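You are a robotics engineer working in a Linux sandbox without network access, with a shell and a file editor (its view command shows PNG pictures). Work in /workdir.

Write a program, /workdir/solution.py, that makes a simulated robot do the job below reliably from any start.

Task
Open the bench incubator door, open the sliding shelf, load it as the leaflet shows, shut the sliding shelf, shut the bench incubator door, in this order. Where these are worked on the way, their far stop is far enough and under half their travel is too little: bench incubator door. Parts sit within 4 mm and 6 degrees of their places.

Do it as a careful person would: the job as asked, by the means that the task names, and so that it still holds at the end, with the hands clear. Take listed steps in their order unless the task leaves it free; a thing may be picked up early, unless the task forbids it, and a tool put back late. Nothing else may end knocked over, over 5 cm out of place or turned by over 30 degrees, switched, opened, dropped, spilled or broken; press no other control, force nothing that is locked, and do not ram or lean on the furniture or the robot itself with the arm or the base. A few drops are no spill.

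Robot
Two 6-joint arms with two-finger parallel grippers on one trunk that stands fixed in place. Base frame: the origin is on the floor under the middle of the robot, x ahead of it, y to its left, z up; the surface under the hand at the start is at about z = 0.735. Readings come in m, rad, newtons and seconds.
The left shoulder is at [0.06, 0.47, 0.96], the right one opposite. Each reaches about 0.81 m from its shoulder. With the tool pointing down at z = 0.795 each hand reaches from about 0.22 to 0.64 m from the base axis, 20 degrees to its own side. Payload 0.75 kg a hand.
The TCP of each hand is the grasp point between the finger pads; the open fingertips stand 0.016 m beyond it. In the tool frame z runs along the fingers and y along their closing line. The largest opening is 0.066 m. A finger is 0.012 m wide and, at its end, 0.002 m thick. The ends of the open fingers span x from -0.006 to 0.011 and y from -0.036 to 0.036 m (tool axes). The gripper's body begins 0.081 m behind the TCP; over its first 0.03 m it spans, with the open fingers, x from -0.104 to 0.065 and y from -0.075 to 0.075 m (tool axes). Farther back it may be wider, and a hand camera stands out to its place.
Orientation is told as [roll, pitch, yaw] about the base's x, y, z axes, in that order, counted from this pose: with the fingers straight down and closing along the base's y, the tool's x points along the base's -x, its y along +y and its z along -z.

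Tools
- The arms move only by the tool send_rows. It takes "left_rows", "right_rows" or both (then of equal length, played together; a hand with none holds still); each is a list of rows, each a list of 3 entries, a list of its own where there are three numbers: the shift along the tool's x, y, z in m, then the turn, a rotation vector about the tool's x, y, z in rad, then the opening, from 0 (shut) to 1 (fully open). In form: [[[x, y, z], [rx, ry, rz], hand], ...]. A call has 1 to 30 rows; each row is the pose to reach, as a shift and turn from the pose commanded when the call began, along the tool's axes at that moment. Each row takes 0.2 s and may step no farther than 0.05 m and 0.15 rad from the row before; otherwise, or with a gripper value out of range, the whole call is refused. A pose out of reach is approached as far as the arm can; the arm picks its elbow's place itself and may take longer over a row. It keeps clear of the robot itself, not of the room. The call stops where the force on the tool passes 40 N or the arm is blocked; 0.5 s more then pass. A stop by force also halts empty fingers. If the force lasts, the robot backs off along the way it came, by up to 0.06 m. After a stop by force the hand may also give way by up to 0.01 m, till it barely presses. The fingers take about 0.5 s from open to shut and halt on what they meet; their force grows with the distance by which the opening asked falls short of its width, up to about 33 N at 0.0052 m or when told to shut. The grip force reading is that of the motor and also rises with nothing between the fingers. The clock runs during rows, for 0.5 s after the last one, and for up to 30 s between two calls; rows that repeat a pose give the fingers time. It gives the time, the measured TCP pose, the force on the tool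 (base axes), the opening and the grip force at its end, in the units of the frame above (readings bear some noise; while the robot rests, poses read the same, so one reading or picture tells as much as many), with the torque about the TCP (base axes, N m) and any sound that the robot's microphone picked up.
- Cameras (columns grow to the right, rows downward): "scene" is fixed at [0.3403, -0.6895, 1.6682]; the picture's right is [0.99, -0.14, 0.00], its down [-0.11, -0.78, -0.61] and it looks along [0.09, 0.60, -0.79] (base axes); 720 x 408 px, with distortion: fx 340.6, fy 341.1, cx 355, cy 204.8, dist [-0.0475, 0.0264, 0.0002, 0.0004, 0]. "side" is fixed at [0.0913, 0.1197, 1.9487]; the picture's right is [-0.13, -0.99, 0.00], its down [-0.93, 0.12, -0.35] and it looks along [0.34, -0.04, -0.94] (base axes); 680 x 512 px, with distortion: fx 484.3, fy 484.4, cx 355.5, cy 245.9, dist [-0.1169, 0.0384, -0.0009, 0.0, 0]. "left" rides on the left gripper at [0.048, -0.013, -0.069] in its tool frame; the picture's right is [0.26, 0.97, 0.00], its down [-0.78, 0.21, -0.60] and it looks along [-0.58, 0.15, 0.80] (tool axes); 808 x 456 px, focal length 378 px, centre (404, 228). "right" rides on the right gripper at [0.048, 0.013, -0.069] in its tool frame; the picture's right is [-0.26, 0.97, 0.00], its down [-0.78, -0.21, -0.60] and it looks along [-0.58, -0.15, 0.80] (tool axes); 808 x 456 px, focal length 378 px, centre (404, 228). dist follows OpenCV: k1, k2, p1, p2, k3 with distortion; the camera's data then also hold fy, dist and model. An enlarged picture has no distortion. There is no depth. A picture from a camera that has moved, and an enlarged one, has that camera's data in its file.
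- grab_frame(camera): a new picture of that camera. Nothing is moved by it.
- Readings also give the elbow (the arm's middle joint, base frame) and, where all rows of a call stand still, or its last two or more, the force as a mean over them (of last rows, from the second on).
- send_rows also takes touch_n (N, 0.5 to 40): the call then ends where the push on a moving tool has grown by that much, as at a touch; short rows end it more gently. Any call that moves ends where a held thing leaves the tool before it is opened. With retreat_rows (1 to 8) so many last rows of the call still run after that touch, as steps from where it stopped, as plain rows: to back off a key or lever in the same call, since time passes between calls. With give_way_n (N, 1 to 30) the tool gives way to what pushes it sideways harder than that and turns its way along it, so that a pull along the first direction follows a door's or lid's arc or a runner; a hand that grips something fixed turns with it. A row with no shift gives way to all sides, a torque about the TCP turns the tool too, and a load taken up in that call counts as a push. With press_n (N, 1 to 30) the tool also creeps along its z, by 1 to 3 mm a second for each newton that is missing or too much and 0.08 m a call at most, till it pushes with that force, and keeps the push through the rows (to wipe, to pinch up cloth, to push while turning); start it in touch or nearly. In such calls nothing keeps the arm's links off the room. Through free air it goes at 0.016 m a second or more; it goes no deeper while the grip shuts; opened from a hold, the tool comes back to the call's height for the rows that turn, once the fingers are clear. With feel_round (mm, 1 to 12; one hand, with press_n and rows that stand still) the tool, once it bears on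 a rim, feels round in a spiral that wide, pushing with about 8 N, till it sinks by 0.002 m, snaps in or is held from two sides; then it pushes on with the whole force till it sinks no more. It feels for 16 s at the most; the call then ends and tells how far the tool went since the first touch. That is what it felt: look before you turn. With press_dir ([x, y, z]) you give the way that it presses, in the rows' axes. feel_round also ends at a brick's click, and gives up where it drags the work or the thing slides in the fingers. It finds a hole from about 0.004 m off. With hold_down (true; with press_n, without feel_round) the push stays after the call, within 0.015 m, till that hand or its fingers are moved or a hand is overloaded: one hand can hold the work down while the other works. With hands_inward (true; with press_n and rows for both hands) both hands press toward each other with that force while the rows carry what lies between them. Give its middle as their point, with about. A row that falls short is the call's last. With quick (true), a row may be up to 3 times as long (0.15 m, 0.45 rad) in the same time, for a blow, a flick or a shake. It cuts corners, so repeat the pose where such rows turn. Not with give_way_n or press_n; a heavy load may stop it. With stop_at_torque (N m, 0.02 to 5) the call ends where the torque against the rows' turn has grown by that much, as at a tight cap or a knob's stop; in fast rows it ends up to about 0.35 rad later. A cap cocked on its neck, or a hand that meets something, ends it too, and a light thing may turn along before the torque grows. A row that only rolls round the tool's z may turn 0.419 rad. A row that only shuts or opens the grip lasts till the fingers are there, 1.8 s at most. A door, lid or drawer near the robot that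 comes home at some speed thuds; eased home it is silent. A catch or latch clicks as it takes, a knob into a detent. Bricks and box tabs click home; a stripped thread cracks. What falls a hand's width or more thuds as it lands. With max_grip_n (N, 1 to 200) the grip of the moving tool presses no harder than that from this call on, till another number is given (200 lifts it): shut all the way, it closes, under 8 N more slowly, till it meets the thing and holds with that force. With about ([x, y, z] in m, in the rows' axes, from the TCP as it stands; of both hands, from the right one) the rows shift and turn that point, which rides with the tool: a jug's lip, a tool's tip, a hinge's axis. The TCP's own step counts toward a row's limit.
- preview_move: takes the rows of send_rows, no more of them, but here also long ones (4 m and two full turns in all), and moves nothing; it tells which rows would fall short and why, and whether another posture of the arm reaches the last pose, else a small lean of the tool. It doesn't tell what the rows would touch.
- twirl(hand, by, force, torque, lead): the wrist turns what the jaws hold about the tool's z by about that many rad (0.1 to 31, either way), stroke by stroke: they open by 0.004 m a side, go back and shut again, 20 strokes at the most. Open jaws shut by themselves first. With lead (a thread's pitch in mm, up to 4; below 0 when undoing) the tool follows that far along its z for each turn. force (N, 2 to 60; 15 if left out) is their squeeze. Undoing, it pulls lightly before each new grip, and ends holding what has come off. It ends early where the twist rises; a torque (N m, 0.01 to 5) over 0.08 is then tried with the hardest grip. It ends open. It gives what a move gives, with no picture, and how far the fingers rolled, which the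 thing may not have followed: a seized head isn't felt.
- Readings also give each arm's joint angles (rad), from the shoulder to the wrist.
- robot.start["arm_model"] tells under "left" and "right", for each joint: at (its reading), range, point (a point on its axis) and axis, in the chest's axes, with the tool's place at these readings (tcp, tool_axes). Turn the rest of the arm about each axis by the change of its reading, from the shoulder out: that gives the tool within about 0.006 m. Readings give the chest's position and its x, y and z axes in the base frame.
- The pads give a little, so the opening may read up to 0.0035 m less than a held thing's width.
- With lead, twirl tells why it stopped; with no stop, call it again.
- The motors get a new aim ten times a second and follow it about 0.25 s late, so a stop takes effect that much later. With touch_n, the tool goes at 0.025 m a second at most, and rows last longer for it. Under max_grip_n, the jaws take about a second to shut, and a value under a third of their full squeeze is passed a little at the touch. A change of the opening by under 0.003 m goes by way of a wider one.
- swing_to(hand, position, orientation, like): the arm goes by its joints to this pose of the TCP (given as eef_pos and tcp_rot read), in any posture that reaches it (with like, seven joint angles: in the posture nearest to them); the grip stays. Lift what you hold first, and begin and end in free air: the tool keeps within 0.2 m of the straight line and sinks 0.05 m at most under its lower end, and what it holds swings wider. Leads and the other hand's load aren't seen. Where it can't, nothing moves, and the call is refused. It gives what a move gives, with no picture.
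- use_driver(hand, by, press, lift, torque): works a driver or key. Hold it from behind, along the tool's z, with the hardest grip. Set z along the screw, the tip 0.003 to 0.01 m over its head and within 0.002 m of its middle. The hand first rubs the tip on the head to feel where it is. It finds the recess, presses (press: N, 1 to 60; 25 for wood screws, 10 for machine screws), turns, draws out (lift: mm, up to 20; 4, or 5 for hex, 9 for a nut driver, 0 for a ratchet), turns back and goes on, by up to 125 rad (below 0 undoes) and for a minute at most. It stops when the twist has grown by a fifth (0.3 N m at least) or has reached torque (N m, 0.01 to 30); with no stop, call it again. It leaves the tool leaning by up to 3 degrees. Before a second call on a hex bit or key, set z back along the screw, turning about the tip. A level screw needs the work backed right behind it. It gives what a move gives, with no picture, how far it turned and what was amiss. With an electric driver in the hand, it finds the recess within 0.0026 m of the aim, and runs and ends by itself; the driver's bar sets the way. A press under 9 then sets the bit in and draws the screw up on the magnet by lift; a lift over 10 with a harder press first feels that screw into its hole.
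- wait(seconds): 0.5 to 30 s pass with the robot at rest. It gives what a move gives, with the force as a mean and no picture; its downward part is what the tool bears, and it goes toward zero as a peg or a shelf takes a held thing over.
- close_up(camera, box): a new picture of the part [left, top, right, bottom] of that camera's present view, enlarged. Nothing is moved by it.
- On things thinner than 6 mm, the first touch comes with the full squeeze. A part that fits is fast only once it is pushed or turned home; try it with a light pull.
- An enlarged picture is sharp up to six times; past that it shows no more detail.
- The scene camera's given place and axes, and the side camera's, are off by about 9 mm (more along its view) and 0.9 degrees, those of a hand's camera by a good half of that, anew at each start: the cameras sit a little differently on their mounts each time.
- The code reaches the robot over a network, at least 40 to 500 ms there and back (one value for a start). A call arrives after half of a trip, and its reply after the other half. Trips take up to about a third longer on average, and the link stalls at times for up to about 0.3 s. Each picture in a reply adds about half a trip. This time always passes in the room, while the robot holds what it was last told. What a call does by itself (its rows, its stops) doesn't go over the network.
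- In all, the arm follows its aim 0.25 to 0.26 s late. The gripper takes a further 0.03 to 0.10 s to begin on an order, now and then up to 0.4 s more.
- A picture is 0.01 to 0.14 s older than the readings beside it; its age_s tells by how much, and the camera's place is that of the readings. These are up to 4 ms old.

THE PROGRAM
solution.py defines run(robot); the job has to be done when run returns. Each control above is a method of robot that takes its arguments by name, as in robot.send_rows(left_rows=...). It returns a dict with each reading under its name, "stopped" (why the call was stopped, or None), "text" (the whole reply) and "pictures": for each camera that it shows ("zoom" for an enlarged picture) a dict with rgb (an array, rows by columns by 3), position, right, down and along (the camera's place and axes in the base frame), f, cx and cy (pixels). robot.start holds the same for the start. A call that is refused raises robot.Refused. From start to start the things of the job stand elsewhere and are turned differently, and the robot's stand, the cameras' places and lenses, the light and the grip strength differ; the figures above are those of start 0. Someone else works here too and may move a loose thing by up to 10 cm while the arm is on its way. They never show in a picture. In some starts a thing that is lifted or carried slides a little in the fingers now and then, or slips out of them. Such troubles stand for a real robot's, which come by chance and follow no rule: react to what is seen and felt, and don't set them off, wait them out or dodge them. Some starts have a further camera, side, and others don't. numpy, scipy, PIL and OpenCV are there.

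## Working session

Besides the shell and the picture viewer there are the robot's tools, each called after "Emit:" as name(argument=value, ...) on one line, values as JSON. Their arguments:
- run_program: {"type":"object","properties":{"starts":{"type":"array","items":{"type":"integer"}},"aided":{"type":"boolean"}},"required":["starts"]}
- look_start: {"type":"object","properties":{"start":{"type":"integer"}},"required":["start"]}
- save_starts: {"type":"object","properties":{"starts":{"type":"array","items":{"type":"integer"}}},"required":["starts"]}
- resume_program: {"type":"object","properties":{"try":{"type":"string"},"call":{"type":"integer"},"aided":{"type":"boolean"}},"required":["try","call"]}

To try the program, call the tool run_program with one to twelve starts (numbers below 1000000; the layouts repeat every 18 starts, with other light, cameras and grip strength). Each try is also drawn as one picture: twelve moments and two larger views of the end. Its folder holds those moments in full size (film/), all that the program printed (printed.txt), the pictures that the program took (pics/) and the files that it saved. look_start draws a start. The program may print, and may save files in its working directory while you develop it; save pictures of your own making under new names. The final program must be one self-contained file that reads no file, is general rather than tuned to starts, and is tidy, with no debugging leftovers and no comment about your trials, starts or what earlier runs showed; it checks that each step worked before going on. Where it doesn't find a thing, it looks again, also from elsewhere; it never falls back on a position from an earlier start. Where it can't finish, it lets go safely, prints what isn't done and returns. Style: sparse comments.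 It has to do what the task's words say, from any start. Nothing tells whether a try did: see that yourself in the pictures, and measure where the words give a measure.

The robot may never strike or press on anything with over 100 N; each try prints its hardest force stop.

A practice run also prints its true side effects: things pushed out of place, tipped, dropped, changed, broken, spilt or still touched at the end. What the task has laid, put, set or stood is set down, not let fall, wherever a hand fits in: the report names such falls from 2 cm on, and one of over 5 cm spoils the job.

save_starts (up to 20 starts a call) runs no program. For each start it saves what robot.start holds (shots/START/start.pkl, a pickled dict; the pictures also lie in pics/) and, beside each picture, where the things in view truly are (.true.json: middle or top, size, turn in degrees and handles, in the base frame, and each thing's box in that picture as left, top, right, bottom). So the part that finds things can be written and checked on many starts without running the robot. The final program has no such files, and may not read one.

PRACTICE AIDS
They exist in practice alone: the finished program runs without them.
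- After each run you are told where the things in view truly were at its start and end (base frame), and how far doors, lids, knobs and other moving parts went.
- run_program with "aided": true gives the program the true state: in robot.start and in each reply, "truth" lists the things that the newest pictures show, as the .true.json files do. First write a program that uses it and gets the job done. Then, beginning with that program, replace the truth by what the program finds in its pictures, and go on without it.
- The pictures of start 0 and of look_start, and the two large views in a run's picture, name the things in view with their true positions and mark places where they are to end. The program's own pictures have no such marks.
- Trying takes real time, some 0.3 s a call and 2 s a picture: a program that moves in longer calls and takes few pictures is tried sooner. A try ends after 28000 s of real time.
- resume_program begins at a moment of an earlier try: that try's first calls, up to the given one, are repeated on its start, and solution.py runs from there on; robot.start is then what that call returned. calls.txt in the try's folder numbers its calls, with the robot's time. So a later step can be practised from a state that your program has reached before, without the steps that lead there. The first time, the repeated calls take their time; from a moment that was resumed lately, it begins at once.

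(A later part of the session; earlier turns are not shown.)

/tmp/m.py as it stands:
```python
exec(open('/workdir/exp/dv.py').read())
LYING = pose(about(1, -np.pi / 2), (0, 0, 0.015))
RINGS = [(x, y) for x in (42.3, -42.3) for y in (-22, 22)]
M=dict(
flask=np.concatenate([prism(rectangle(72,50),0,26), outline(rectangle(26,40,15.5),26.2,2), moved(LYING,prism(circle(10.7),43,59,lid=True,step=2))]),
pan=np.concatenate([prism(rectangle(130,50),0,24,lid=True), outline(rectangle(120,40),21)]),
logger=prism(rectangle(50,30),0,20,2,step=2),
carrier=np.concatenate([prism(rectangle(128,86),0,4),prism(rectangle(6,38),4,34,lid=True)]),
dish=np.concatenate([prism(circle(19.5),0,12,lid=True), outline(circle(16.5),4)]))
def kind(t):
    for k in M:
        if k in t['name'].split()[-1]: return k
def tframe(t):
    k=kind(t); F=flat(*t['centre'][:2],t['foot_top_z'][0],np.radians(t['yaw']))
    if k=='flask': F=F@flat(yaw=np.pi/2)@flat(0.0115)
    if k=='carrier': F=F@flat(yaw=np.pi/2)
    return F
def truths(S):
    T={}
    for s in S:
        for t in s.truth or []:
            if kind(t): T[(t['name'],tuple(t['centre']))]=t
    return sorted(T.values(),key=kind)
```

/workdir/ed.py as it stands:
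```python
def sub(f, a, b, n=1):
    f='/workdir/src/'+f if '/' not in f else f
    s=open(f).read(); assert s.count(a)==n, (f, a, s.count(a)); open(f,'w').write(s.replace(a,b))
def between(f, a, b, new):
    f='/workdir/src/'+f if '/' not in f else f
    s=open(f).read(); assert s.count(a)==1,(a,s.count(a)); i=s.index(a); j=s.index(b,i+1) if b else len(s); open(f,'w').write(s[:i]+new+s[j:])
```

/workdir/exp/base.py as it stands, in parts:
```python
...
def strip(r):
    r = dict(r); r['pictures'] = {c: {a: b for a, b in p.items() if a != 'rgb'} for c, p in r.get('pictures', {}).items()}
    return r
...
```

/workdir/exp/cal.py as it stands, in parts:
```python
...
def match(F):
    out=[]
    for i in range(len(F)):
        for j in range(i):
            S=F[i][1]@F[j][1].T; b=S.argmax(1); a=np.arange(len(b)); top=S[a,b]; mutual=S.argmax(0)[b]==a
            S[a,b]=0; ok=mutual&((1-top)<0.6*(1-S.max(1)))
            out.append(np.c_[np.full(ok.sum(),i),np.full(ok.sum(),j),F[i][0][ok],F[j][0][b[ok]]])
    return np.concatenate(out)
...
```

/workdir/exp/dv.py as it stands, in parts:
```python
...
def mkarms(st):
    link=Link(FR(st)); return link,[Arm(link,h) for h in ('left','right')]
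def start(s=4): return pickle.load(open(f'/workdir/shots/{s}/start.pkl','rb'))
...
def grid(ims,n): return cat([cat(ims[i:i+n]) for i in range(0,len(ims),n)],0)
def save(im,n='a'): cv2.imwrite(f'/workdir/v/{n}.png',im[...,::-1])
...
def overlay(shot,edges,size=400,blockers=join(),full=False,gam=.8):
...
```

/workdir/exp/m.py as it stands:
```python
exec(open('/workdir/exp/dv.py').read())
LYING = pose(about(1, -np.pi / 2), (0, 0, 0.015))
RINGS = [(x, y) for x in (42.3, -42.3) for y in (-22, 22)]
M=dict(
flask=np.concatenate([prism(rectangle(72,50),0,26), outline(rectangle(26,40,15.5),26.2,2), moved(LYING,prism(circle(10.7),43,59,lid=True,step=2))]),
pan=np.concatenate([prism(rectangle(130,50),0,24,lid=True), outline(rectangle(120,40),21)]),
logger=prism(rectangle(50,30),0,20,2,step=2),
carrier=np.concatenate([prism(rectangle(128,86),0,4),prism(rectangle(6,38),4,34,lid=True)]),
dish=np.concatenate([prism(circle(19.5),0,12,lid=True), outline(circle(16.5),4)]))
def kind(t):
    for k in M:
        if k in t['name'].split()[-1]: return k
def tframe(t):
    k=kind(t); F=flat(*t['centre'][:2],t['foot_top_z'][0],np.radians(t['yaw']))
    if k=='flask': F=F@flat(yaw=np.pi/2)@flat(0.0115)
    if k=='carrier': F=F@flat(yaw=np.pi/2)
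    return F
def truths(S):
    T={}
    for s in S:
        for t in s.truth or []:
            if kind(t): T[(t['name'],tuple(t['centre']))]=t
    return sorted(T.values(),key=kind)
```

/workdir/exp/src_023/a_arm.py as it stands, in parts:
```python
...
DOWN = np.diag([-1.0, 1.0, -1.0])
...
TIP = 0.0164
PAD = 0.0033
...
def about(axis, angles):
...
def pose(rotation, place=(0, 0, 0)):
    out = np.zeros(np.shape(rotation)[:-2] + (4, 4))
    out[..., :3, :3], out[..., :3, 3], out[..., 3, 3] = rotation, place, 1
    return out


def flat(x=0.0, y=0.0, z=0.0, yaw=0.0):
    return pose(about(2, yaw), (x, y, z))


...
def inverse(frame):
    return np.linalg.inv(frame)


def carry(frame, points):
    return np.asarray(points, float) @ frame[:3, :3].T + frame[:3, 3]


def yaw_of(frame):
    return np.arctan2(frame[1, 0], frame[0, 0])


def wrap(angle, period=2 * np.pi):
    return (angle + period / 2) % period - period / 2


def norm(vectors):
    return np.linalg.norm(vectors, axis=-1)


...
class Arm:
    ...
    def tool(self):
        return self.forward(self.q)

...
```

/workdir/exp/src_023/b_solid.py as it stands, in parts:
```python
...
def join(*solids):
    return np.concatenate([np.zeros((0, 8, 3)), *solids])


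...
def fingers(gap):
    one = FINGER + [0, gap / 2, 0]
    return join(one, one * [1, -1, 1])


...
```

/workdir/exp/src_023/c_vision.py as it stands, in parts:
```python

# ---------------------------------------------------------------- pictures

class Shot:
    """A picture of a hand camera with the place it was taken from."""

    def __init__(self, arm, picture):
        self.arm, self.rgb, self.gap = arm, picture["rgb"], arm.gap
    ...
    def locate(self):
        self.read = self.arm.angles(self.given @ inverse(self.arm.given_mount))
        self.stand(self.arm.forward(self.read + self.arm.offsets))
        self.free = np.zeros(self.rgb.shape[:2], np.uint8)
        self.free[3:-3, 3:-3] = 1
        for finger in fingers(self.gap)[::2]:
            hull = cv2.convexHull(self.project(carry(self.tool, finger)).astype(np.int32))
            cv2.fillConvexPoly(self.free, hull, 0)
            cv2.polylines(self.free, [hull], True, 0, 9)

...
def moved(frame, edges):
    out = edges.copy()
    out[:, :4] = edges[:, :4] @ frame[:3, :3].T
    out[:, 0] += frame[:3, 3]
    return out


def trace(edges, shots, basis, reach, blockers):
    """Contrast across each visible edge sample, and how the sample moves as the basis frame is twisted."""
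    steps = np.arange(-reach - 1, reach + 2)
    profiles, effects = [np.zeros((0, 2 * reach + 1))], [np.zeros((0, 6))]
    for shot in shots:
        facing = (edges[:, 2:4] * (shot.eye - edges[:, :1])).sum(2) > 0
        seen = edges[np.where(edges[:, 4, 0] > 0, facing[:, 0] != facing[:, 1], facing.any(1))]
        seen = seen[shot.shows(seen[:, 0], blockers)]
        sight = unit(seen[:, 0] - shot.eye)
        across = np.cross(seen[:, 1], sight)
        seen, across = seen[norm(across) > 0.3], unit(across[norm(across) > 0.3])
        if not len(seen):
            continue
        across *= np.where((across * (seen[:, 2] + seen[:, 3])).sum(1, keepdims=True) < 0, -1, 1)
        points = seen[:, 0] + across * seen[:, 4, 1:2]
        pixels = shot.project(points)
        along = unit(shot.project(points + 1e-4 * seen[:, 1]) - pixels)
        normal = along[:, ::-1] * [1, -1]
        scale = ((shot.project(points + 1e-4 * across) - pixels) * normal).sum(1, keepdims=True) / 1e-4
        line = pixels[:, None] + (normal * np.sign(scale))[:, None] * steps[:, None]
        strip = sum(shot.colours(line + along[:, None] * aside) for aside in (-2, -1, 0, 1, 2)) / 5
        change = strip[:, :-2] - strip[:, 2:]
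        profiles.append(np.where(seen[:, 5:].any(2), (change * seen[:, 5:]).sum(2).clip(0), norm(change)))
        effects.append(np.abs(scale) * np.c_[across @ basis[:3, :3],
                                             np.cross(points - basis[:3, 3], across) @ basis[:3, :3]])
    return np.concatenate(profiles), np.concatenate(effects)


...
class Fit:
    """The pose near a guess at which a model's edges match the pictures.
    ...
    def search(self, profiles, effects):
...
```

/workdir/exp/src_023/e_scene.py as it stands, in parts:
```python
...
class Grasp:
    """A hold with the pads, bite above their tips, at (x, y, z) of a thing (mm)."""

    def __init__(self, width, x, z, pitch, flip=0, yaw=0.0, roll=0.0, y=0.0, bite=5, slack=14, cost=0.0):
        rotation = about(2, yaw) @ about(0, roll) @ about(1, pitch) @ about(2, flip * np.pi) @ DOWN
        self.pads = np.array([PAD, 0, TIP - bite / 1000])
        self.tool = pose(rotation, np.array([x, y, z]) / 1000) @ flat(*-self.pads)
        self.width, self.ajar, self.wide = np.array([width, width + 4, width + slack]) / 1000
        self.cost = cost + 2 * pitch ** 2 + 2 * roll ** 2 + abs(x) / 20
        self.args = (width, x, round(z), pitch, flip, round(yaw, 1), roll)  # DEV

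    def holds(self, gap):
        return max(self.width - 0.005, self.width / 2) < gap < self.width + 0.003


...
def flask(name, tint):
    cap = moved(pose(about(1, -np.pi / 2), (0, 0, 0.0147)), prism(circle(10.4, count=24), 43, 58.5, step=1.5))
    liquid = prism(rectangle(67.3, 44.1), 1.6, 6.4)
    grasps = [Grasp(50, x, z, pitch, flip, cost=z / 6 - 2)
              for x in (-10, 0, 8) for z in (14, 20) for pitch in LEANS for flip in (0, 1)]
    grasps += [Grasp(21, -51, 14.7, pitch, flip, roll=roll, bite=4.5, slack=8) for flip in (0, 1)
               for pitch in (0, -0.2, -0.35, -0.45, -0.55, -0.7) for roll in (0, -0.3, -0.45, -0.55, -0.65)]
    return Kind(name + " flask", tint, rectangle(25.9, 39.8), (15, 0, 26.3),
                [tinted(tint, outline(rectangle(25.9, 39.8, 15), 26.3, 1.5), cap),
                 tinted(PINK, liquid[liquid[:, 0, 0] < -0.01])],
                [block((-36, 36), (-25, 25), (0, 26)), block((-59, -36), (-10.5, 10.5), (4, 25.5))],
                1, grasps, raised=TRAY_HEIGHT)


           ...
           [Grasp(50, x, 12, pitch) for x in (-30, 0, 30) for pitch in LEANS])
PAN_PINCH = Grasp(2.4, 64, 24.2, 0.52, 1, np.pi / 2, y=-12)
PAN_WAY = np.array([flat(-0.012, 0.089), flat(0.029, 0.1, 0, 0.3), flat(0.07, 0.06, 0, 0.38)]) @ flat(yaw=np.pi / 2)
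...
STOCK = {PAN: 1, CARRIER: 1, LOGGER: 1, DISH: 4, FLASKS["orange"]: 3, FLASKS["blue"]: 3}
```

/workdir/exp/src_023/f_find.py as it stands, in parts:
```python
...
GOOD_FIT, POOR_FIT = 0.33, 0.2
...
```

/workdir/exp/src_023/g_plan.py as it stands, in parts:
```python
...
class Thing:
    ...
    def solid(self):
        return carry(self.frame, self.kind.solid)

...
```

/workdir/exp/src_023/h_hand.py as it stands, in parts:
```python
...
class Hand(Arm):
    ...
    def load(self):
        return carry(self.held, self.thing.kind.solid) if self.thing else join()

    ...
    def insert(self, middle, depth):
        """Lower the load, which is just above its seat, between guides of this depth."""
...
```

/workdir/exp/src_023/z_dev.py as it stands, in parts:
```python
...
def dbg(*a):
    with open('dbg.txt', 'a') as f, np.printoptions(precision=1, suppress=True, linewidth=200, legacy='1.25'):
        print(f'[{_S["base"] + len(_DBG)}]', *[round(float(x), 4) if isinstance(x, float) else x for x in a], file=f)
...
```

```bash
cd /workdir
cat > exp/ldx.py <<'E'
# extracts all load pictures of runs into exp/loads.pkl
exec(open('/workdir/exp/m.py').read())
import re
out=[]
for d in sorted(glob.glob('runs/'+sys.argv[1])):
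    A,S=load(d[5:]); by={s.call:s for s in S}; cab=pickle.load(open(sorted(glob.glob(d+'/state_*'))[0],'rb'))['bench']['cabinet']; seq=None
    for l in open(d+'/dbg.txt'):
        m=re.match(r'\[(\d+)\]\s+MOVE (.*) (left|right) \d+ (\(.*?\))',l)
        if m: seq=dict(run=d[5:],kind=m[2],arm=m[3],args=eval(m[4]),cab=cab,pics=[]); out.append(seq)
        m=re.match(r'\[(\d+)\]\s+load .*\] \S+ (\[.*)',l)
        if m:
            s=by[int(m[1])]; seq['pics'].append(dict(call=s.call,png=cv2.imencode('.png',s.rgb)[1],gap=s.gap,tool=s.tool,camera=s.camera,truth=s.truth,old=m[2]))
    del S,by
pickle.dump([s for s in out if s['pics']],open('exp/loads.pkl','wb')); print(len(out))
E
OMP_NUM_THREADS=1 python3 exp/ldx.py '023*'; ls -la exp/loads.pkl; df -h /workdir | tail -1; du -sh runs; python3 - <<'E'
import pickle
L=pickle.load(open('/workdir/exp/loads.pkl','rb'))
s=[s for s in L if s['kind']=='blue flask'][0]; print([t for t in s['pics'][2]['truth'] if 'flask' in t['name']][:2])
E
```

```text
146
-rw-r--r-- 1 agent agent 187322639 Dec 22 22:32 exp/loads.pkl
/dev/vda        252G  3.8G   78G   5% /
1.9G	runs
[{'name': 'orange-capped flask', 'centre': [0.4, 0.038, 0.888], 'size': [0.05, 0.095, 0.026], 'yaw': -90.0, 'tilt': 0, 'foot_top_z': [0.875, 0.901]}, {'name': 'blue-capped flask', 'centre': [0.328, 0.37, 0.772], 'size': [0.05, 0.095, 0.026], 'yaw': -99.0, 'tilt': 0, 'foot_top_z': [0.759, 0.785]}]
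```

```bash
cd /workdir; cat > /tmp/e.py <<'E'
import sys; sys.path.insert(0,'/workdir')
from ed import *
sub('c_vision.py','''# ---------------------------------------------------------------- pictures

''','''# ---------------------------------------------------------------- pictures

FINGER_OUTLINE = np.array([(-1.7, 0, 16.4), (8.5, 0, 16.4), (-23, 5, -52), (21.6, 32, -52), (-22, 40, -47)]) / 1000


''')
sub('c_vision.py','''        for finger in fingers(self.gap)[::2]:
''','''        for side in (1, -1):
            finger = (FINGER_OUTLINE + [0, self.gap / 2, 0]) * [1, side, 1]
''')
sub('c_vision.py','''        profiles.append(np.where(seen[:, 5:].any(2), (change * seen[:, 5:]).sum(2).clip(0), norm(change)))
        effects.append(np.abs(scale) * np.c_[across @ basis[:3, :3],
                                             np.cross(points - basis[:3, 3], across) @ basis[:3, :3]])
''','''        contrast = np.where(seen[:, 5:].any(2), (change * seen[:, 5:]).sum(2).clip(0), norm(change))
        effect = np.abs(scale) * np.c_[across @ basis[:3, :3], np.cross(points - basis[:3, 3], across) @ basis[:3, :3]]
        glaring = strip[:, reach - 3:reach + 6].min((1, 2)) > GLARE
        kept = ~glaring | (np.arange(len(seen)) % 4 == 0) | (reach > 5)
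        profiles.append(contrast[kept])
        effects.append(effect[kept])
''')
sub('c_vision.py','''FINGER_OUTLINE =''','''GLARE = 238
FINGER_OUTLINE =''')
sub('e_scene.py','''y=0.0, bite=5, slack=14, cost=0.0):
        rotation = about(2, yaw) @ about(0, roll) @ about(1, pitch) @ about(2, flip * np.pi) @ DOWN
        self.pads = np.array([PAD, 0, TIP - bite / 1000])
        self.tool = pose(rotation, np.array([x, y, z]) / 1000) @ flat(*-self.pads)
''','''y=0.0, bite=5, slack=14, cost=0.0,
                 give=(0.01, 0.01)):
        self.pivot = pose(about(2, yaw) @ about(0, roll), np.array([x, y, z]) / 1000)
        self.play = np.array([0.006, 0.001, 0.006, give[0], 0.17, give[1]])
        self.tool = (self.pivot @ pose(about(1, pitch) @ about(2, flip * np.pi) @ DOWN)
                     @ flat(-PAD, 0, bite / 1000 - TIP))
''')
sub('e_scene.py','''of a thing (mm)."""''','''of a thing (mm).

    A held thing can slide, swing about the closing line and, by give, turn about the other two axes.
    """''')
sub('e_scene.py','''roll=roll, bite=4.5, slack=8) for''','''roll=roll, bite=4.5, slack=8, give=(0.12, 0.02)) for''')
sub('e_scene.py','''np.pi / 2, y=-12)''','''np.pi / 2, y=-12, give=(0.12, 0.1))''')
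E
python3 /tmp/e.py; cat > exp/ld.py <<'E'
exec(open('/workdir/exp/m.py').read())
import re
L=pickle.load(open('exp/loads.pkl','rb')); K={k.name:k for k in STOCK}
link,A=mkarms(start(4))
def mk(p):
    s=Shot.__new__(Shot); s.arm=a=copy.copy(A[0]); a.mount=inverse(p['tool'])@p['camera']; s.rgb=cv2.imdecode(p['png'],1); s.gap=p['gap']; s.focal=377.8; s.centre=np.array([403.5,227.5]); s.given=np.eye(4); a.forward=lambda q:p['tool']; s.locate(); return s
def err(kind,F,seq,p):
    c=seq['cab']; F=flat(0.51,round(c[1,3]/.05)*.05,c[2,3])@inverse(c)@F
    T=[t for t in p['truth'] if 'size' in t and t['name'].split()[-1]==kind.name.split()[-1]]
    P=kind.solid.reshape(-1,3); c=carry(F,(P.min(0)+P.max(0))/2); t=min(T,key=lambda t:norm(c-t['centre']))
    yaw=np.radians(t['yaw']+90*(kind.name[-5:] in('flask','rrier')))
    return np.r_[(c-t['centre'])*1e3,0 if kind.round else np.degrees(wrap(yaw_of(F)-yaw,np.pi)),np.degrees(np.arccos(min(1,F[2,2])))-t['tilt']]
def measure(kind,g,shot,held,first):
    fr=shot.tool@held; own=join() if kind.round else carry(fr,kind.solid[1:])
    fits=[Fit(kind.edges,fr,[shot],g.play*k,own,fr@g.pivot) for k in(NAR,1)]
    f=fits[int(fits[1].support>fits[0].support+MAR)]
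    return f,fits
NAR=float(os.environ.get('NAR',.2)); MAR=float(os.environ.get('MAR',.08))
R={}
for seq in L:
    kind=K[seq['kind']]; g=[g for g in kind.grasps+[PAN_PINCH] if np.allclose(g.args,seq['args'])][0]; held=inverse(g.tool)
    key=(kind.name.split()[-1],seq['args'][0],seq['args'][4])
    if len(sys.argv)>1 and not re.search(sys.argv[1],str(key)): continue
    for n,p in enumerate(seq['pics']):
        if re.search(r'tilt\d\d',p['old']): continue
        s=mk(p); f,fits=measure(kind,g,s,held,n==0)
        if f.support>GOOD_FIT: held=inverse(s.tool)@f.frame
        e=err(kind,s.tool@held,seq,p); o=np.array(eval(p['old'].split(']')[0]+']')+[float(p['old'].split()[3][:-3])])
        R.setdefault(key,[]).append((seq['run']+seq['arm'],e,o,n,f.support))
        if len(sys.argv)>2: print(seq['run'][9:],p['call'],seq['args'][3:],[round(float(x.support),2) for x in fits],f.count,e.round(1),p['old'])
for k,v in R.items():
    v=[x for x in v if x[3]>0]; E=np.array([x[1] for x in v]); O=np.array([x[2] for x in v])
    print(k,len(v),'new rms',np.sqrt((E**2).mean(0)),'max',np.abs(E).max(0).round(1),'old rms',np.sqrt((O**2).mean(0)),'max',np.abs(O).max(0),'sup',np.percentile([x[4] for x in v],[0,10,50]))
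E
export OMP_NUM_THREADS=1; time python3 exp/ld.py; python3 exp/ld.py "flask', 21" v | cut -c1-150
```

```text
('carrier', 6, 0) 23 new rms [0.7  1.84 1.12 0.3  0.43] max [2.  3.9 2.2 0.6 1.1] old rms [0.88 1.94 1.33 0.29] max [2.5 3.8 3.4 0.6] sup [0.28 0.36 0.58]
('dish', 38.5, 0) 109 new rms [0.78 1.17 0.79 0.   0.67] max [1.9 2.8 2.1 0.  2.9] old rms [0.8  1.17 0.72 0.  ] max [1.9 2.8 2.2 0. ] sup [0.28 0.38 0.45]
('pan', 50, 0) 15 new rms [1.27 1.61 0.98 0.26 0.59] max [2.7 3.6 2.1 0.5 1.2] old rms [1.19 2.17 0.88 0.28] max [2.5 6.2 2.  0.5] sup [0.58 0.66 0.76]
('pan', 2.4, 1) 45 new rms [1.88 1.48 2.41 1.06 5.03] max [3.4 3.6 4.5 2.1 8.7] old rms [1.55 1.4  1.12 0.67] max [3.5 3.1 2.8 2. ] sup [0.72 0.74 0.78]
('logger', 30, 0) 2 new rms [0.5  0.03 1.88 0.19 0.25] max [0.6 0.  2.5 0.3 0.4] old rms [0.67 0.   1.79 0.  ] max [0.9 0.  2.5 0. ] sup [0.53 0.54 0.58]
('logger', 50, 0) 24 new rms [1.11 1.4  0.9  0.32 2.08] max [2.7 3.4 2.3 0.7 6.8] old rms [0.91 1.41 0.76 0.35] max [1.9 3.5 1.6 0.7] sup [0.31 0.4  0.49]
('flask', 50, 1) 15 new rms [0.34 0.75 0.59 0.13 0.58] max [0.6 1.2 1.1 0.2 1. ] old rms [0.32 0.74 0.58 0.18] max [0.6 1.2 1.1 0.3] sup [0.55 0.56 0.6 ]
('flask', 50, 0) 11 new rms [0.52 1.18 0.51 0.39 0.42] max [1.  2.5 0.9 0.9 0.8] old rms [0.52 1.22 0.54 0.27] max [1.  2.4 0.9 0.6] sup [0.55 0.56 0.68]
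('flask', 21, 0) 41 new rms [0.8  1.18 0.86 0.47 0.51] max [1.5 2.4 1.6 1.4 1. ] old rms [2.45 1.22 1.71 1.03] max [7.  2.9 6.  3.6] sup [0.46 0.56 0.62]
('flask', 21, 1) 4 new rms [0.81 0.53 0.63 0.34 1.8 ] max [1.1 0.9 0.9 0.6 2.7] old rms [1.62 1.23 2.54 1.93] max [2.3 1.6 3.4 2.8] sup [0.41 0.43 0.53]
0 880 (-0.55, 0, 0.0, -0.55) [0.52, 0.62] 72 [-0.8  2.1  1.  -0.7  0.6] [-0.8, 2.1, 1.0] -0.7deg tilt0
0 886 (-0.55, 0, 0.0, -0.55) [0.56, 0.57] 71 [ 0.9  0.5 -0.9 -0.4 -0.9] [2.0, 2.9, 2.8] 3.6deg tilt1
0 888 (-0.55, 0, 0.0, -0.55) [0.62, 0.62] 70 [ 1.2 -0.1 -0.3 -0.7 -0.8] [2.9, 2.3, 3.2] 3.3deg tilt7
0 898 (-0.55, 0, 0.0, -0.55) [0.29, 0.59] 68 [ 1.4  1.2 -0.6  0.8 -0.4] [1.5, 1.3, -0.9] 0.8deg tilt2
0 927 (-0.35, 0, 0.0, -0.45) [0.55, 0.66] 81 [-0.2  1.2  1.  -0.   0.7] [-0.3, 1.2, 1.0] -0.3deg tilt0
0 932 (-0.35, 0, 0.0, -0.45) [0.62, 0.63] 79 [ 1.2  0.9 -0.3  0.6 -0.8] [1.2, 0.8, -0.3] 0.4deg tilt1
0 936 (-0.35, 0, 0.0, -0.45) [0.69, 0.69] 80 [ 0.6  0.8 -1.   0.2 -0.6] [0.7, 0.8, -1.0] 0.1deg tilt1
0 962 (0, 0, 0.0, -0.3) [0.39, 0.67] 85 [ 0.3  1.5  1.1 -0.2  0.5] [0.2, 1.6, 1.1] -0.4deg tilt0
0 968 (0, 0, 0.0, -0.3) [0.65, 0.66] 87 [ 1.1  0.9 -1.3  0.1 -0.7] [1.1, 0.9, -1.3] 0.0deg tilt1
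0 972 (0, 0, 0.0, -0.3) [0.63, 0.62] 87 [ 1.1  0.5 -1.2  0.1 -0.8] [1.1, 0.5, -1.1] 0.0deg tilt1
2 525 (-0.35, 0, 0.0, 0) [0.37, 0.53] 87 [ 0.7 -0.2  0.3  0.2  0.1] [0.6, 0.2, -6.0] 0.8deg tilt1
2 529 (-0.35, 0, 0.0, 0) [0.6, 0.61] 88 [ 1.1 -0.7 -1.3  0.5  0.2] [0.9, -0.3, -2.7] 1.1deg tilt1
2 531 (-0.35, 0, 0.0, 0) [0.59, 0.6] 88 [ 0.7 -0.8 -0.8  0.6  0.6] [0.7, -0.3, -2.3] 1.2deg tilt2
2 581 (0, 0, 0.0, 0) [0.32, 0.6] 91 [-0.  -0.3  0.8 -0.2  0.5] [0.1, -0.7, 0.1] -0.9deg tilt0
2 585 (0, 0, 0.0, 0) [0.62, 0.64] 92 [ 0.3 -1.1 -0.9 -0.1 -0. ] [0.5, -1.4, -2.3] -0.7deg tilt1
2 587 (0, 0, 0.0, 0) [0.56, 0.57] 93 [ 0.7 -0.4 -1.3 -0.1  0.6] [6.4, -0.7, 1.2] -0.7deg tilt1
2 612 (-0.45, 0, 0.0, -0.55) [0.5, 0.64] 64 [-0.2  0.6  1.1  1.   0.2] [-0.6, 0.5, -0.2] 0.6deg tilt2
2 618 (-0.45, 0, 0.0, -0.55) [0.3, 0.59] 65 [ 1.2 -1.1 -1.2 -1.4 -0.2] [2.1, 1.0, 0.5] 1.8deg tilt7
2 620 (-0.45, 0, 0.0, -0.55) [0.6, 0.61] 65 [ 0.5 -1.3 -1.6 -1.  -0.4] [1.3, 0.4, -0.5] 1.6deg tilt5
5 787 (-0.35, 0, 0.0, 0) [0.4, 0.61] 88 [ 0.8 -1.7 -1.7 -0.7 -0.3] [0.8, -2.3, -8.4] -1.4deg tilt1
5 812 (-0.35, 0, 0.0, 0) [0.06, 0.55] 86 [ 1.4 -0.6 -0.5 -0.4  0.1] [3.0, -0.4, -6.0] -0.3deg tilt8
5 818 (-0.35, 0, 0.0, 0) [0.48, 0.56] 87 [ 1.4 -1.9 -0.6 -0.6  0.2] [2.4, -1.3, -3.9] -0.1deg tilt6
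5 872 (0, 0, 0.0, 0) [0.28, 0.58] 91 [ 1.1 -2.2 -0.7 -0.4  0.2] [1.5, -1.3, -2.5] 0.6deg tilt0
5 876 (0, 0, 0.0, 0) [0.58, 0.6] 91 [ 0.7 -1.4  0.6  0.4 -0.1] [1.2, -0.5, -1.0] 1.3deg tilt2
5 878 (0, 0, 0.0, 0) [0.54, 0.55] 89 [ 1.  -2.4  0.3 -0.  -0.3] [7.0, -1.4, -1.1] 1.0deg tilt2
5 889 (0, 0, 0.0, 0) [0.36, 0.56] 85 [ 0.7 -1.9  0.1 -0.6 -0.3] [6.6, -0.7, -0.9] 0.2deg tilt4
5 897 (0, 0, 0.0, 0) [0.13, 0.54] 85 [ 0.5 -1.7 -0.2 -0.4 -0.2] [5.5, -0.7, -1.0] 0.2deg tilt8
5 904 (0, 0, 0.0, 0) [0.46, 0.53] 90 [ 0.7 -2.2  0.6 -0.6 -0.7] [5.4, -1.1, -0.9] 0.0deg tilt5
5 907 (0, 0, 0.0, 0) [0.61, 0.61] 90 [ 0.6 -1.8  0.3 -0.2 -0.7] [0.8, -1.7, -0.2] -0.0deg tilt5
5 911 (0, 0, 0.0, 0) [0.63, 0.63] 89 [-0.1 -2.   1.6 -0.3  0.6] [-0.0, -1.9, 1.4] -0.2deg tilt0
5 973 (-0.45, 0, 0.0, -0.55) [0.56, 0.69] 70 [ 1.3 -2.9 -1.2  0.4  1.1] [1.4, -2.7, -1.4] 0.7deg tilt0
5 978 (-0.45, 0, 0.0, -0.55) [0.67, 0.67] 66 [ 1.5 -1.1  0.   0.5  0.6] [1.6, -1.2, -0.6] 0.5deg tilt1
5 980 (-0.45, 0, 0.0, -0.55) [0.67, 0.67] 66 [ 1.2 -1.4 -1.   0.8  0.4] [1.4, -1.6, -1.7] 0.7deg tilt1
5 1008 (-0.2, 0, 0.0, -0.45) [0.51, 0.68] 87 [ 1.  -3.  -1.9  0.   0.1] [0.9, -3.7, -2.5] -1.1deg tilt1
5 1014 (-0.2, 0, 0.0, -0.45) [0.67, 0.68] 83 [ 0.7 -1.5 -0.7 -0.   0.2] [0.8, -2.3, -1.6] -1.3deg tilt1
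5 1016 (-0.2, 0, 0.0, -0.45) [0.67, 0.68] 83 [ 0.3 -1.2  0.1  0.1  0.4] [0.4, -2.2, -1.2] -1.4deg tilt1
5 1041 (0, 0, 0.0, -0.45) [0.64, 0.67] 89 [ 1.1 -2.1 -0.8  0.2  0.4] [0.8, -2.0, -0.7] 0.0deg tilt0
5 1046 (0, 0, 0.0, -0.45) [0.6, 0.69] 82 [ 0.9 -1.2 -0.6  0.1 -0.1] [0.9, -1.3, -0.8] 0.0deg tilt4
5 1049 (0, 0, 0.0, -0.45) [0.63, 0.63] 79 [ 0.2 -1.8  0.1  0.1 -0.7] [0.3, -1.9, -0.2] -0.1deg tilt1
7 698 (-0.55, 0, 0.0, -0.55) [0.6, 0.65] 65 [-0.   0.1 -0.5 -0.  -0.6] [-0.3, 0.2, -0.3] -0.1deg tilt1
7 703 (-0.55, 0, 0.0, -0.55) [0.59, 0.6] 66 [ 0.2 -1.  -1.2  0.3  0.3] [0.1, -0.8, -0.8] 0.5deg tilt0
7 705 (-0.55, 0, 0.0, -0.55) [0.64, 0.63] 66 [ 0.2 -0.1 -1.1  0.2 -0.7] [0.2, -0.1, -1.1] 0.2deg tilt1
7 711 (-0.55, 0, 0.0, -0.55) [0.62, 0.62] 63 [-0.4 -0.2 -0.8 -0.6  0.2] [-0.4, -0.3, -0.9] -0.7deg tilt0
7 753 (-0.35, 0, 0.0, -0.3) [0.42, 0.66] 86 [ 0.6 -0.3  0.1  0.4 -0.1] [0.9, -0.4, -1.0] 0.8deg tilt1
7 757 (-0.35, 0, 0.0, -0.3) [0.67, 0.69] 81 [-0.  -0.  -0.7 -0.4 -0.3] [0.2, 0.3, -1.8] 0.1deg tilt2
7 759 (-0.35, 0, 0.0, -0.3) [0.68, 0.69] 83 [-0.6 -0.  -0.7 -0.1  0.6] [-0.3, 0.3, -1.8] 0.4deg tilt1
7 782 (-0.2, 1, 0.0, 0) [0.32, 0.42] 59 [-0.7 -0.7  0.3  0.6  1.3] [-0.2, -0.8, 1.9] 0.8deg tilt0
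7 785 (-0.2, 1, 0.0, 0) [0.48, 0.48] 59 [-1.1 -0.9  0.2  0.3  0.1] [-0.6, -1.1, 1.8] 0.5deg tilt1
7 788 (-0.2, 1, 0.0, 0) [0.32, 0.41] 58 [-0.9 -0.3 -0.5  0.6 -0.6] [-1.6, -0.1, 1.6] 0.7deg tilt1
7 813 (-0.55, 1, 0.0, -0.3) [0.38, 0.55] 55 [-1.2 -0.2  0.8 -1.   2.7] [0.7, -1.2, -4.0] -3.6deg tilt0
7 818 (-0.55, 1, 0.0, -0.3) [0.58, 0.64] 52 [-0.1  0.1  0.9  0.1  2.7] [-1.5, -1.5, -3.4] -2.5deg tilt1
7 820 (-0.55, 1, 0.0, -0.3) [0.58, 0.65] 52 [-0.8 -0.4  0.7 -0.1  2.3] [-2.3, -1.6, -2.9] -2.8deg tilt1
7 844 (-0.35, 0, 0.0, -0.3) [0.48, 0.67] 93 [-0.2 -0.4 -1.5 -0.3  0.2] [-0.5, -0.8, -0.2] -0.9deg tilt7
7 847 (-0.35, 0, 0.0, -0.3) [0.69, 0.7] 89 [-0.  -0.2 -0.9 -0.  -1. ] [-0.1, -0.6, 0.3] -0.6deg tilt3
7 849 (-0.35, 0, 0.0, -0.3) [0.65, 0.65] 89 [-0.1 -0.4 -1.6 -0.  -0.8] [-0.0, -0.8, -0.5] -0.6deg tilt3
9 735 (-0.35, 0, 0.0, -0.45) [0.69, 0.72] 81 [ 2.9 -0.4 -1.8  0.2  0.7] [2.9, -0.3, -1.8] 0.2deg tilt0
9 740 (-0.35, 0, 0.0, -0.45) [0.71, 0.72] 78 [ 0.6  0.6  0.5 -0.2  0.1] [0.5, 0.7, 0.4] -0.2deg tilt0
9 742 (-0.35, 0, 0.0, -0.45) [0.67, 0.67] 78 [ 1.   1.  -0.3  0.4  0.1] [1.1, 1.0, -0.4] 0.4deg tilt0
9 769 (-0.35, 0, 0.0, -0.45) [0.71, 0.73] 86 [ 2.4 -0.6 -0.9 -0.6  0.4] [2.3, -0.5, -0.9] -0.5deg tilt0
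9 775 (-0.35, 0, 0.0, -0.45) [0.69, 0.69] 82 [ 0.4  1.   0.9 -0.1  0.3] [0.4, 1.1, 0.8] -0.0deg tilt0
9 777 (-0.35, 0, 0.0, -0.45) [0.66, 0.67] 82 [ 0.4  0.6  0.4 -0.4  0.3] [0.6, 0.7, 0.2] -0.4deg tilt0
9 800 (0, 0, 0.0, -0.3) [0.67, 0.68] 88 [ 1.  -0.2 -1.5 -0.4  0.3] [0.9, -0.1, -1.4] -0.4deg tilt0
9 806 (0, 0, 0.0, -0.3) [0.61, 0.61] 87 [0.  1.2 1.  0.1 0.3] [0.1, 1.3, 0.9] 0.0deg tilt0
9 808 (0, 0, 0.0, -0.3) [0.61, 0.61] 86 [ 0.4  0.6  0.4 -0.4  0.4] [0.4, 0.6, 0.3] -0.4deg tilt0
('flask', 21, 0) 41 new rms [0.8  1.18 0.86 0.47 0.51] max [1.5 2.4 1.6 1.4 1. ] old rms [2.45 1.22 1.71 1.03] max [7.  2.9 6.  3.6] sup [0.46 0.56 0.
('flask', 21, 1) 4 new rms [0.81 0.53 0.63 0.34 1.8 ] max [1.1 0.9 0.9 0.6 2.7] old rms [1.62 1.23 2.54 1.93] max [2.3 1.6 3.4 2.8] sup [0.41 0.43 0.5
real	0m15.572s
user	0m15.150s
sys	0m0.329s
```

```bash
cd /workdir; export OMP_NUM_THREADS=1; cat >> exp/ld.py <<'E'
if IMS: save(grid(IMS[:int(os.environ.get('N',12))],4))
E
python3 - <<'E'
import sys; sys.path.insert(0,'/workdir')
from ed import *
sub('/workdir/exp/ld.py','R={}','R={}; IMS=[]; SH=os.environ.get("SH","").split()')
sub('/workdir/exp/ld.py',"        if len(sys.argv)>2:","        if f\"{seq['run'][9:]}:{p['call']}\" in SH: IMS.append(overlay(s,moved(s.tool@held,kind.edges),360))\n        if len(sys.argv)>2 and n in eval(os.environ.get('I','range(99)')):")
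E
I='(0,1,5)' python3 exp/ld.py "pan', 2" v | cut -c1-170;  python3 exp/ld.py "logger" v | grep -v '(-0.25\|(0,\|(0.25' | cut -c1-170
```

```text
0 256 (0.52, 1, 1.6, 0.0) [0.14, 0.78] 47 [ 1.   1.1  4.4 -0.5  5.2] [-2.1, 0.9, 2.0] -1.5deg tilt3
0 258 (0.52, 1, 1.6, 0.0) [0.75, 0.77] 47 [ 1.6  1.6  4.5 -1.   7. ] [-0.1, 1.3, 0.4] -1.1deg tilt3
0 326 (0.52, 1, 1.6, 0.0) [0.13, 0.87] 54 [ 0.2  0.4  1.3 -0.2  1.1] [-0.7, 0.3, 1.6] -0.2deg tilt3
0 328 (0.52, 1, 1.6, 0.0) [0.86, 0.87] 55 [ 0.   0.6  0.5  0.3 -1.3] [-0.5, 0.5, 0.9] 0.5deg tilt2
0 337 (0.52, 1, 1.6, 0.0) [0.85, 0.85] 55 [ 0.1  0.9  0.3 -0.  -1.7] [-1.0, 0.8, 1.1] -0.1deg tilt3
1 191 (0.52, 1, 1.6, 0.0) [0.22, 0.91] 64 [-0.5 -1.9 -0.8  0.7  1.9] [-0.3, -1.8, -1.0] 0.7deg tilt3
1 194 (0.52, 1, 1.6, 0.0) [0.9, 0.9] 64 [ 0.  -2.6 -1.4 -0.  -2.6] [0.4, -2.5, -1.7] 0.1deg tilt3
1 203 (0.52, 1, 1.6, 0.0) [0.88, 0.88] 63 [-0.5 -2.1 -1.3  0.1 -4. ] [0.0, -2.1, -1.6] 0.1deg tilt4
2 231 (0.52, 1, 1.6, 0.0) [0.24, 0.77] 41 [-1.9 -0.7  1.8 -1.5  0.7] [-0.2, -0.6, 0.0] -0.5deg tilt3
2 234 (0.52, 1, 1.6, 0.0) [0.77, 0.78] 41 [-1.8 -0.6  2.1 -0.7  3.2] [0.0, -0.5, 0.1] 0.4deg tilt0
2 242 (0.52, 1, 1.6, 0.0) [0.77, 0.78] 42 [-1.  -0.4  1.3 -0.9 -0.7] [1.9, -0.4, -0.7] 1.0deg tilt2
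5 236 (0.52, 1, 1.6, 0.0) [0.21, 0.75] 46 [-1.8 -2.3  0.8 -1.5 -0.7] [-0.4, -2.1, 0.8] 0.3deg tilt3
5 238 (0.52, 1, 1.6, 0.0) [0.76, 0.81] 47 [-2.1 -2.1  0.6 -1.7 -1.3] [0.0, -2.2, -0.7] 0.2deg tilt4
5 246 (0.52, 1, 1.6, 0.0) [0.77, 0.81] 47 [-2.8 -3.   0.5 -1.9 -0.7] [0.2, -3.1, -0.8] 0.2deg tilt3
7 254 (0.52, 1, 1.6, 0.0) [0.18, 0.76] 42 [-2.8  0.3  1.8 -1.1  0.6] [-2.1, 0.2, 0.8] -0.1deg tilt3
7 256 (0.52, 1, 1.6, 0.0) [0.77, 0.66] 41 [-2.6 -0.1  1.2 -1.3  0.7] [-1.7, -0.3, 0.2] 0.2deg tilt1
7 264 (0.52, 1, 1.6, 0.0) [0.75, 0.76] 42 [-2.5 -0.3  0.2 -1.6 -2.5] [-3.2, -0.5, 0.6] -2.0deg tilt3
7 284 (0.52, 1, 1.6, 0.0) [0.24, 0.74] 36 [ 0.2  0.1  3.1 -1.5  7.9] [-4.1, -0.2, 1.1] -2.2deg tilt1
7 286 (0.52, 1, 1.6, 0.0) [0.73, 0.78] 37 [ 0.2  0.2  3.1 -1.2  6.7] [-2.3, -0.2, -0.2] -0.6deg tilt2
8 274 (0.52, 1, 1.6, 0.0) [0.2, 0.85] 52 [ 2.6 -0.8  3.8 -0.3  4.4] [-0.9, -0.7, 1.8] 0.0deg tilt4
8 277 (0.52, 1, 1.6, 0.0) [0.84, 0.85] 53 [ 2.5 -0.2  3.6 -1.   7.6] [-0.6, -0.1, 1.1] -0.3deg tilt3
8 285 (0.52, 1, 1.6, 0.0) [0.79, 0.8] 53 [ 2.  -0.4  4.1 -0.6  7.3] [-1.1, -0.3, 1.8] -0.1deg tilt4
9 235 (0.52, 1, 1.6, 0.0) [0.27, 0.86] 46 [ 3.2 -0.5  2.7 -0.5  5.4] [-0.4, -0.3, 0.1] -0.3deg tilt3
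9 238 (0.52, 1, 1.6, 0.0) [0.84, 0.85] 47 [ 3.4 -0.5  3.  -0.4  7.9] [-0.0, -0.4, 0.3] -0.2deg tilt1
9 249 (0.52, 1, 1.6, 0.0) [0.86, 0.86] 46 [ 2.5 -1.1  3.4 -0.4  7.8] [-0.8, -0.9, 0.5] -0.2deg tilt1
('pan', 2.4, 1) 45 new rms [1.88 1.48 2.41 1.06 5.03] max [3.4 3.6 4.5 2.1 8.7] old rms [1.55 1.4  1.12 0.67] max [3.5 3.1 2.8 2. ] sup [0.72 0.74 0.78]
0 412 (0.75, 0, 1.6, 0.0) [0.6, 0.67] 154 [ 0.3  0.7  0.1 -0.6  0.5] [0.3, 0.6, 0.5] -0.4deg tilt0
0 417 (0.75, 0, 1.6, 0.0) [0.54, 0.54] 153 [-0.1  0.9  0.6  0.1 -0.8] [-0.1, 0.9, 0.7] 0.3deg tilt1
0 419 (0.75, 0, 1.6, 0.0) [0.61, 0.61] 154 [-0.2  0.8  1.  -0.2 -0.8] [-0.3, 0.8, 1.0] -0.2deg tilt1
0 424 (0.75, 0, 1.6, 0.0) [0.6, 0.6] 154 [-0.6  1.1  0.7 -0.  -0.8] [-0.6, 1.1, 0.7] -0.0deg tilt1
0 430 (0.75, 0, 1.6, 0.0) [0.58, 0.59] 155 [-1.   1.6  1.4 -0.2 -0.5] [-1.0, 1.6, 1.3] -0.3deg tilt1
1 276 (-0.75, 0, 1.6, 0.0) [0.26, 0.13] 109 [-0.2 -3.4  0.3  0.3  0.6] [-0.1, -4.3, -6.2] 0.3deg tilt0
1 281 (-0.75, 0, 1.6, 0.0) [0.35, 0.5] 136 [-0.8 -2.1 -1.6  0.7  0.2] [-0.8, -2.1, -1.6] 0.7deg tilt1
1 283 (-0.75, 0, 1.6, 0.0) [0.32, 0.45] 131 [-2.7 -2.5 -0.3  0.   4.9] [-1.7, -2.1, -0.5] 0.1deg tilt1
2 288 (-0.75, 0, 1.6, 0.0) [0.35, 0.36] 146 [ 0.6 -0.6 -1.   0.4  1.4] [0.6, -0.3, -0.9] 0.5deg tilt0
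2 293 (-0.75, 0, 1.6, 0.0) [0.49, 0.51] 148 [-0.  -0.3  0.2  0.   0. ] [-0.2, -0.3, 0.3] 0.1deg tilt1
2 295 (-0.75, 0, 1.6, 0.0) [0.45, 0.47] 147 [-0.9 -0.2  0.9  0.2 -0.9] [-1.0, -0.2, 0.9] 0.2deg tilt1
5 294 (-0.75, 0, 1.6, 0.0) [0.3, 0.36] 156 [ 0.2 -4.5  0.2 -0.3  0.6] [0.1, -3.2, 0.4] -0.1deg tilt0
5 299 (-0.75, 0, 1.6, 0.0) [0.28, 0.47] 159 [-0.5 -2.4 -0.5 -0.1  0.1] [-0.5, -2.4, -0.5] -0.1deg tilt2
5 302 (-0.75, 0, 1.6, 0.0) [0.44, 0.49] 158 [ 0.  -1.8 -0.4  0.2 -0.6] [-0.0, -1.8, -0.4] 0.3deg tilt1
7 112 (0.75, 0, 0, 0.0) [0.55, 0.54] 151 [-1.2  0.1  0.3  0.5  0.2] [-1.0, -0.2, -0.7] 0.4deg tilt0
7 119 (0.75, 0, 0, 0.0) [0.53, 0.58] 153 [-0.6 -0.   0.9 -0.1 -0.1] [-0.9, 0.0, 0.4] -0.0deg tilt2
7 314 (0.62, 0, 1.6, 0.0) [0.19, 0.49] 157 [-0.9 -1.1  0.4 -0.4  0.9] [-0.9, -1.1, 0.4] -0.4deg tilt0
7 319 (0.62, 0, 1.6, 0.0) [0.38, 0.38] 156 [-0.4 -0.8  0.2 -0.7 -0.7] [-0.4, -0.9, 0.1] -0.6deg tilt1
7 321 (0.62, 0, 1.6, 0.0) [0.45, 0.46] 156 [-1.  -0.   0.3  0.1  0.1] [-0.7, -0.5, -0.6] 0.2deg tilt0
8 334 (-0.75, 0, 1.6, 0.0) [0.34, 0.37] 142 [-0.4  0.3  1.1 -0.4 -0.2] [-0.2, -0.2, 0.9] -0.3deg tilt1
8 339 (-0.75, 0, 1.6, 0.0) [0.36, 0.44] 149 [-0.1 -0.3 -0.1 -0.3  0.3] [-0.4, -0.3, 0.0] -0.3deg tilt1
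8 341 (-0.75, 0, 1.6, 0.0) [0.31, 0.21] 150 [-0.5  0.4 -0.1  0.1 -0.9] [-0.9, 0.3, 0.1] 0.1deg tilt1
9 320 (0.75, 0, 1.6, 0.0) [0.33, 0.46] 150 [ 2.   1.3  0.  -0.4  0.9] [2.0, 1.3, 0.1] -0.4deg tilt0
9 327 (0.75, 0, 1.6, 0.0) [0.41, 0.5] 155 [ 2.  -1.1 -2.3 -0.4  6.8] [0.6, -1.4, 0.3] -0.4deg tilt1
9 329 (0.75, 0, 1.6, 0.0) [0.51, 0.51] 156 [ 1.5 -1.2 -1.4  0.1  5. ] [0.2, -1.5, 1.0] 0.1deg tilt1
('logger', 30, 0) 2 new rms [0.5  0.03 1.88 0.19 0.25] max [0.6 0.  2.5 0.3 0.4] old rms [0.67 0.   1.79 0.  ] max [0.9 0.  2.5 0. ] sup [0.53 0.54 0.58]
('logger', 50, 0) 24 new rms [1.11 1.4  0.9  0.32 2.08] max [2.7 3.4 2.3 0.7 6.8] old rms [0.91 1.41 0.76 0.35] max [1.9 3.5 1.6 0.7] sup [0.31 0.4  0.49]
```

```bash
cd /workdir; export OMP_NUM_THREADS=1; SH='0:258 1:203 5:246 7:264 8:285 9:249 1:276 1:283 9:327 9:329 8:341 7:321' python3 exp/ld.py "pan', 2|logger" >/dev/null
```

```text
(no output)
```

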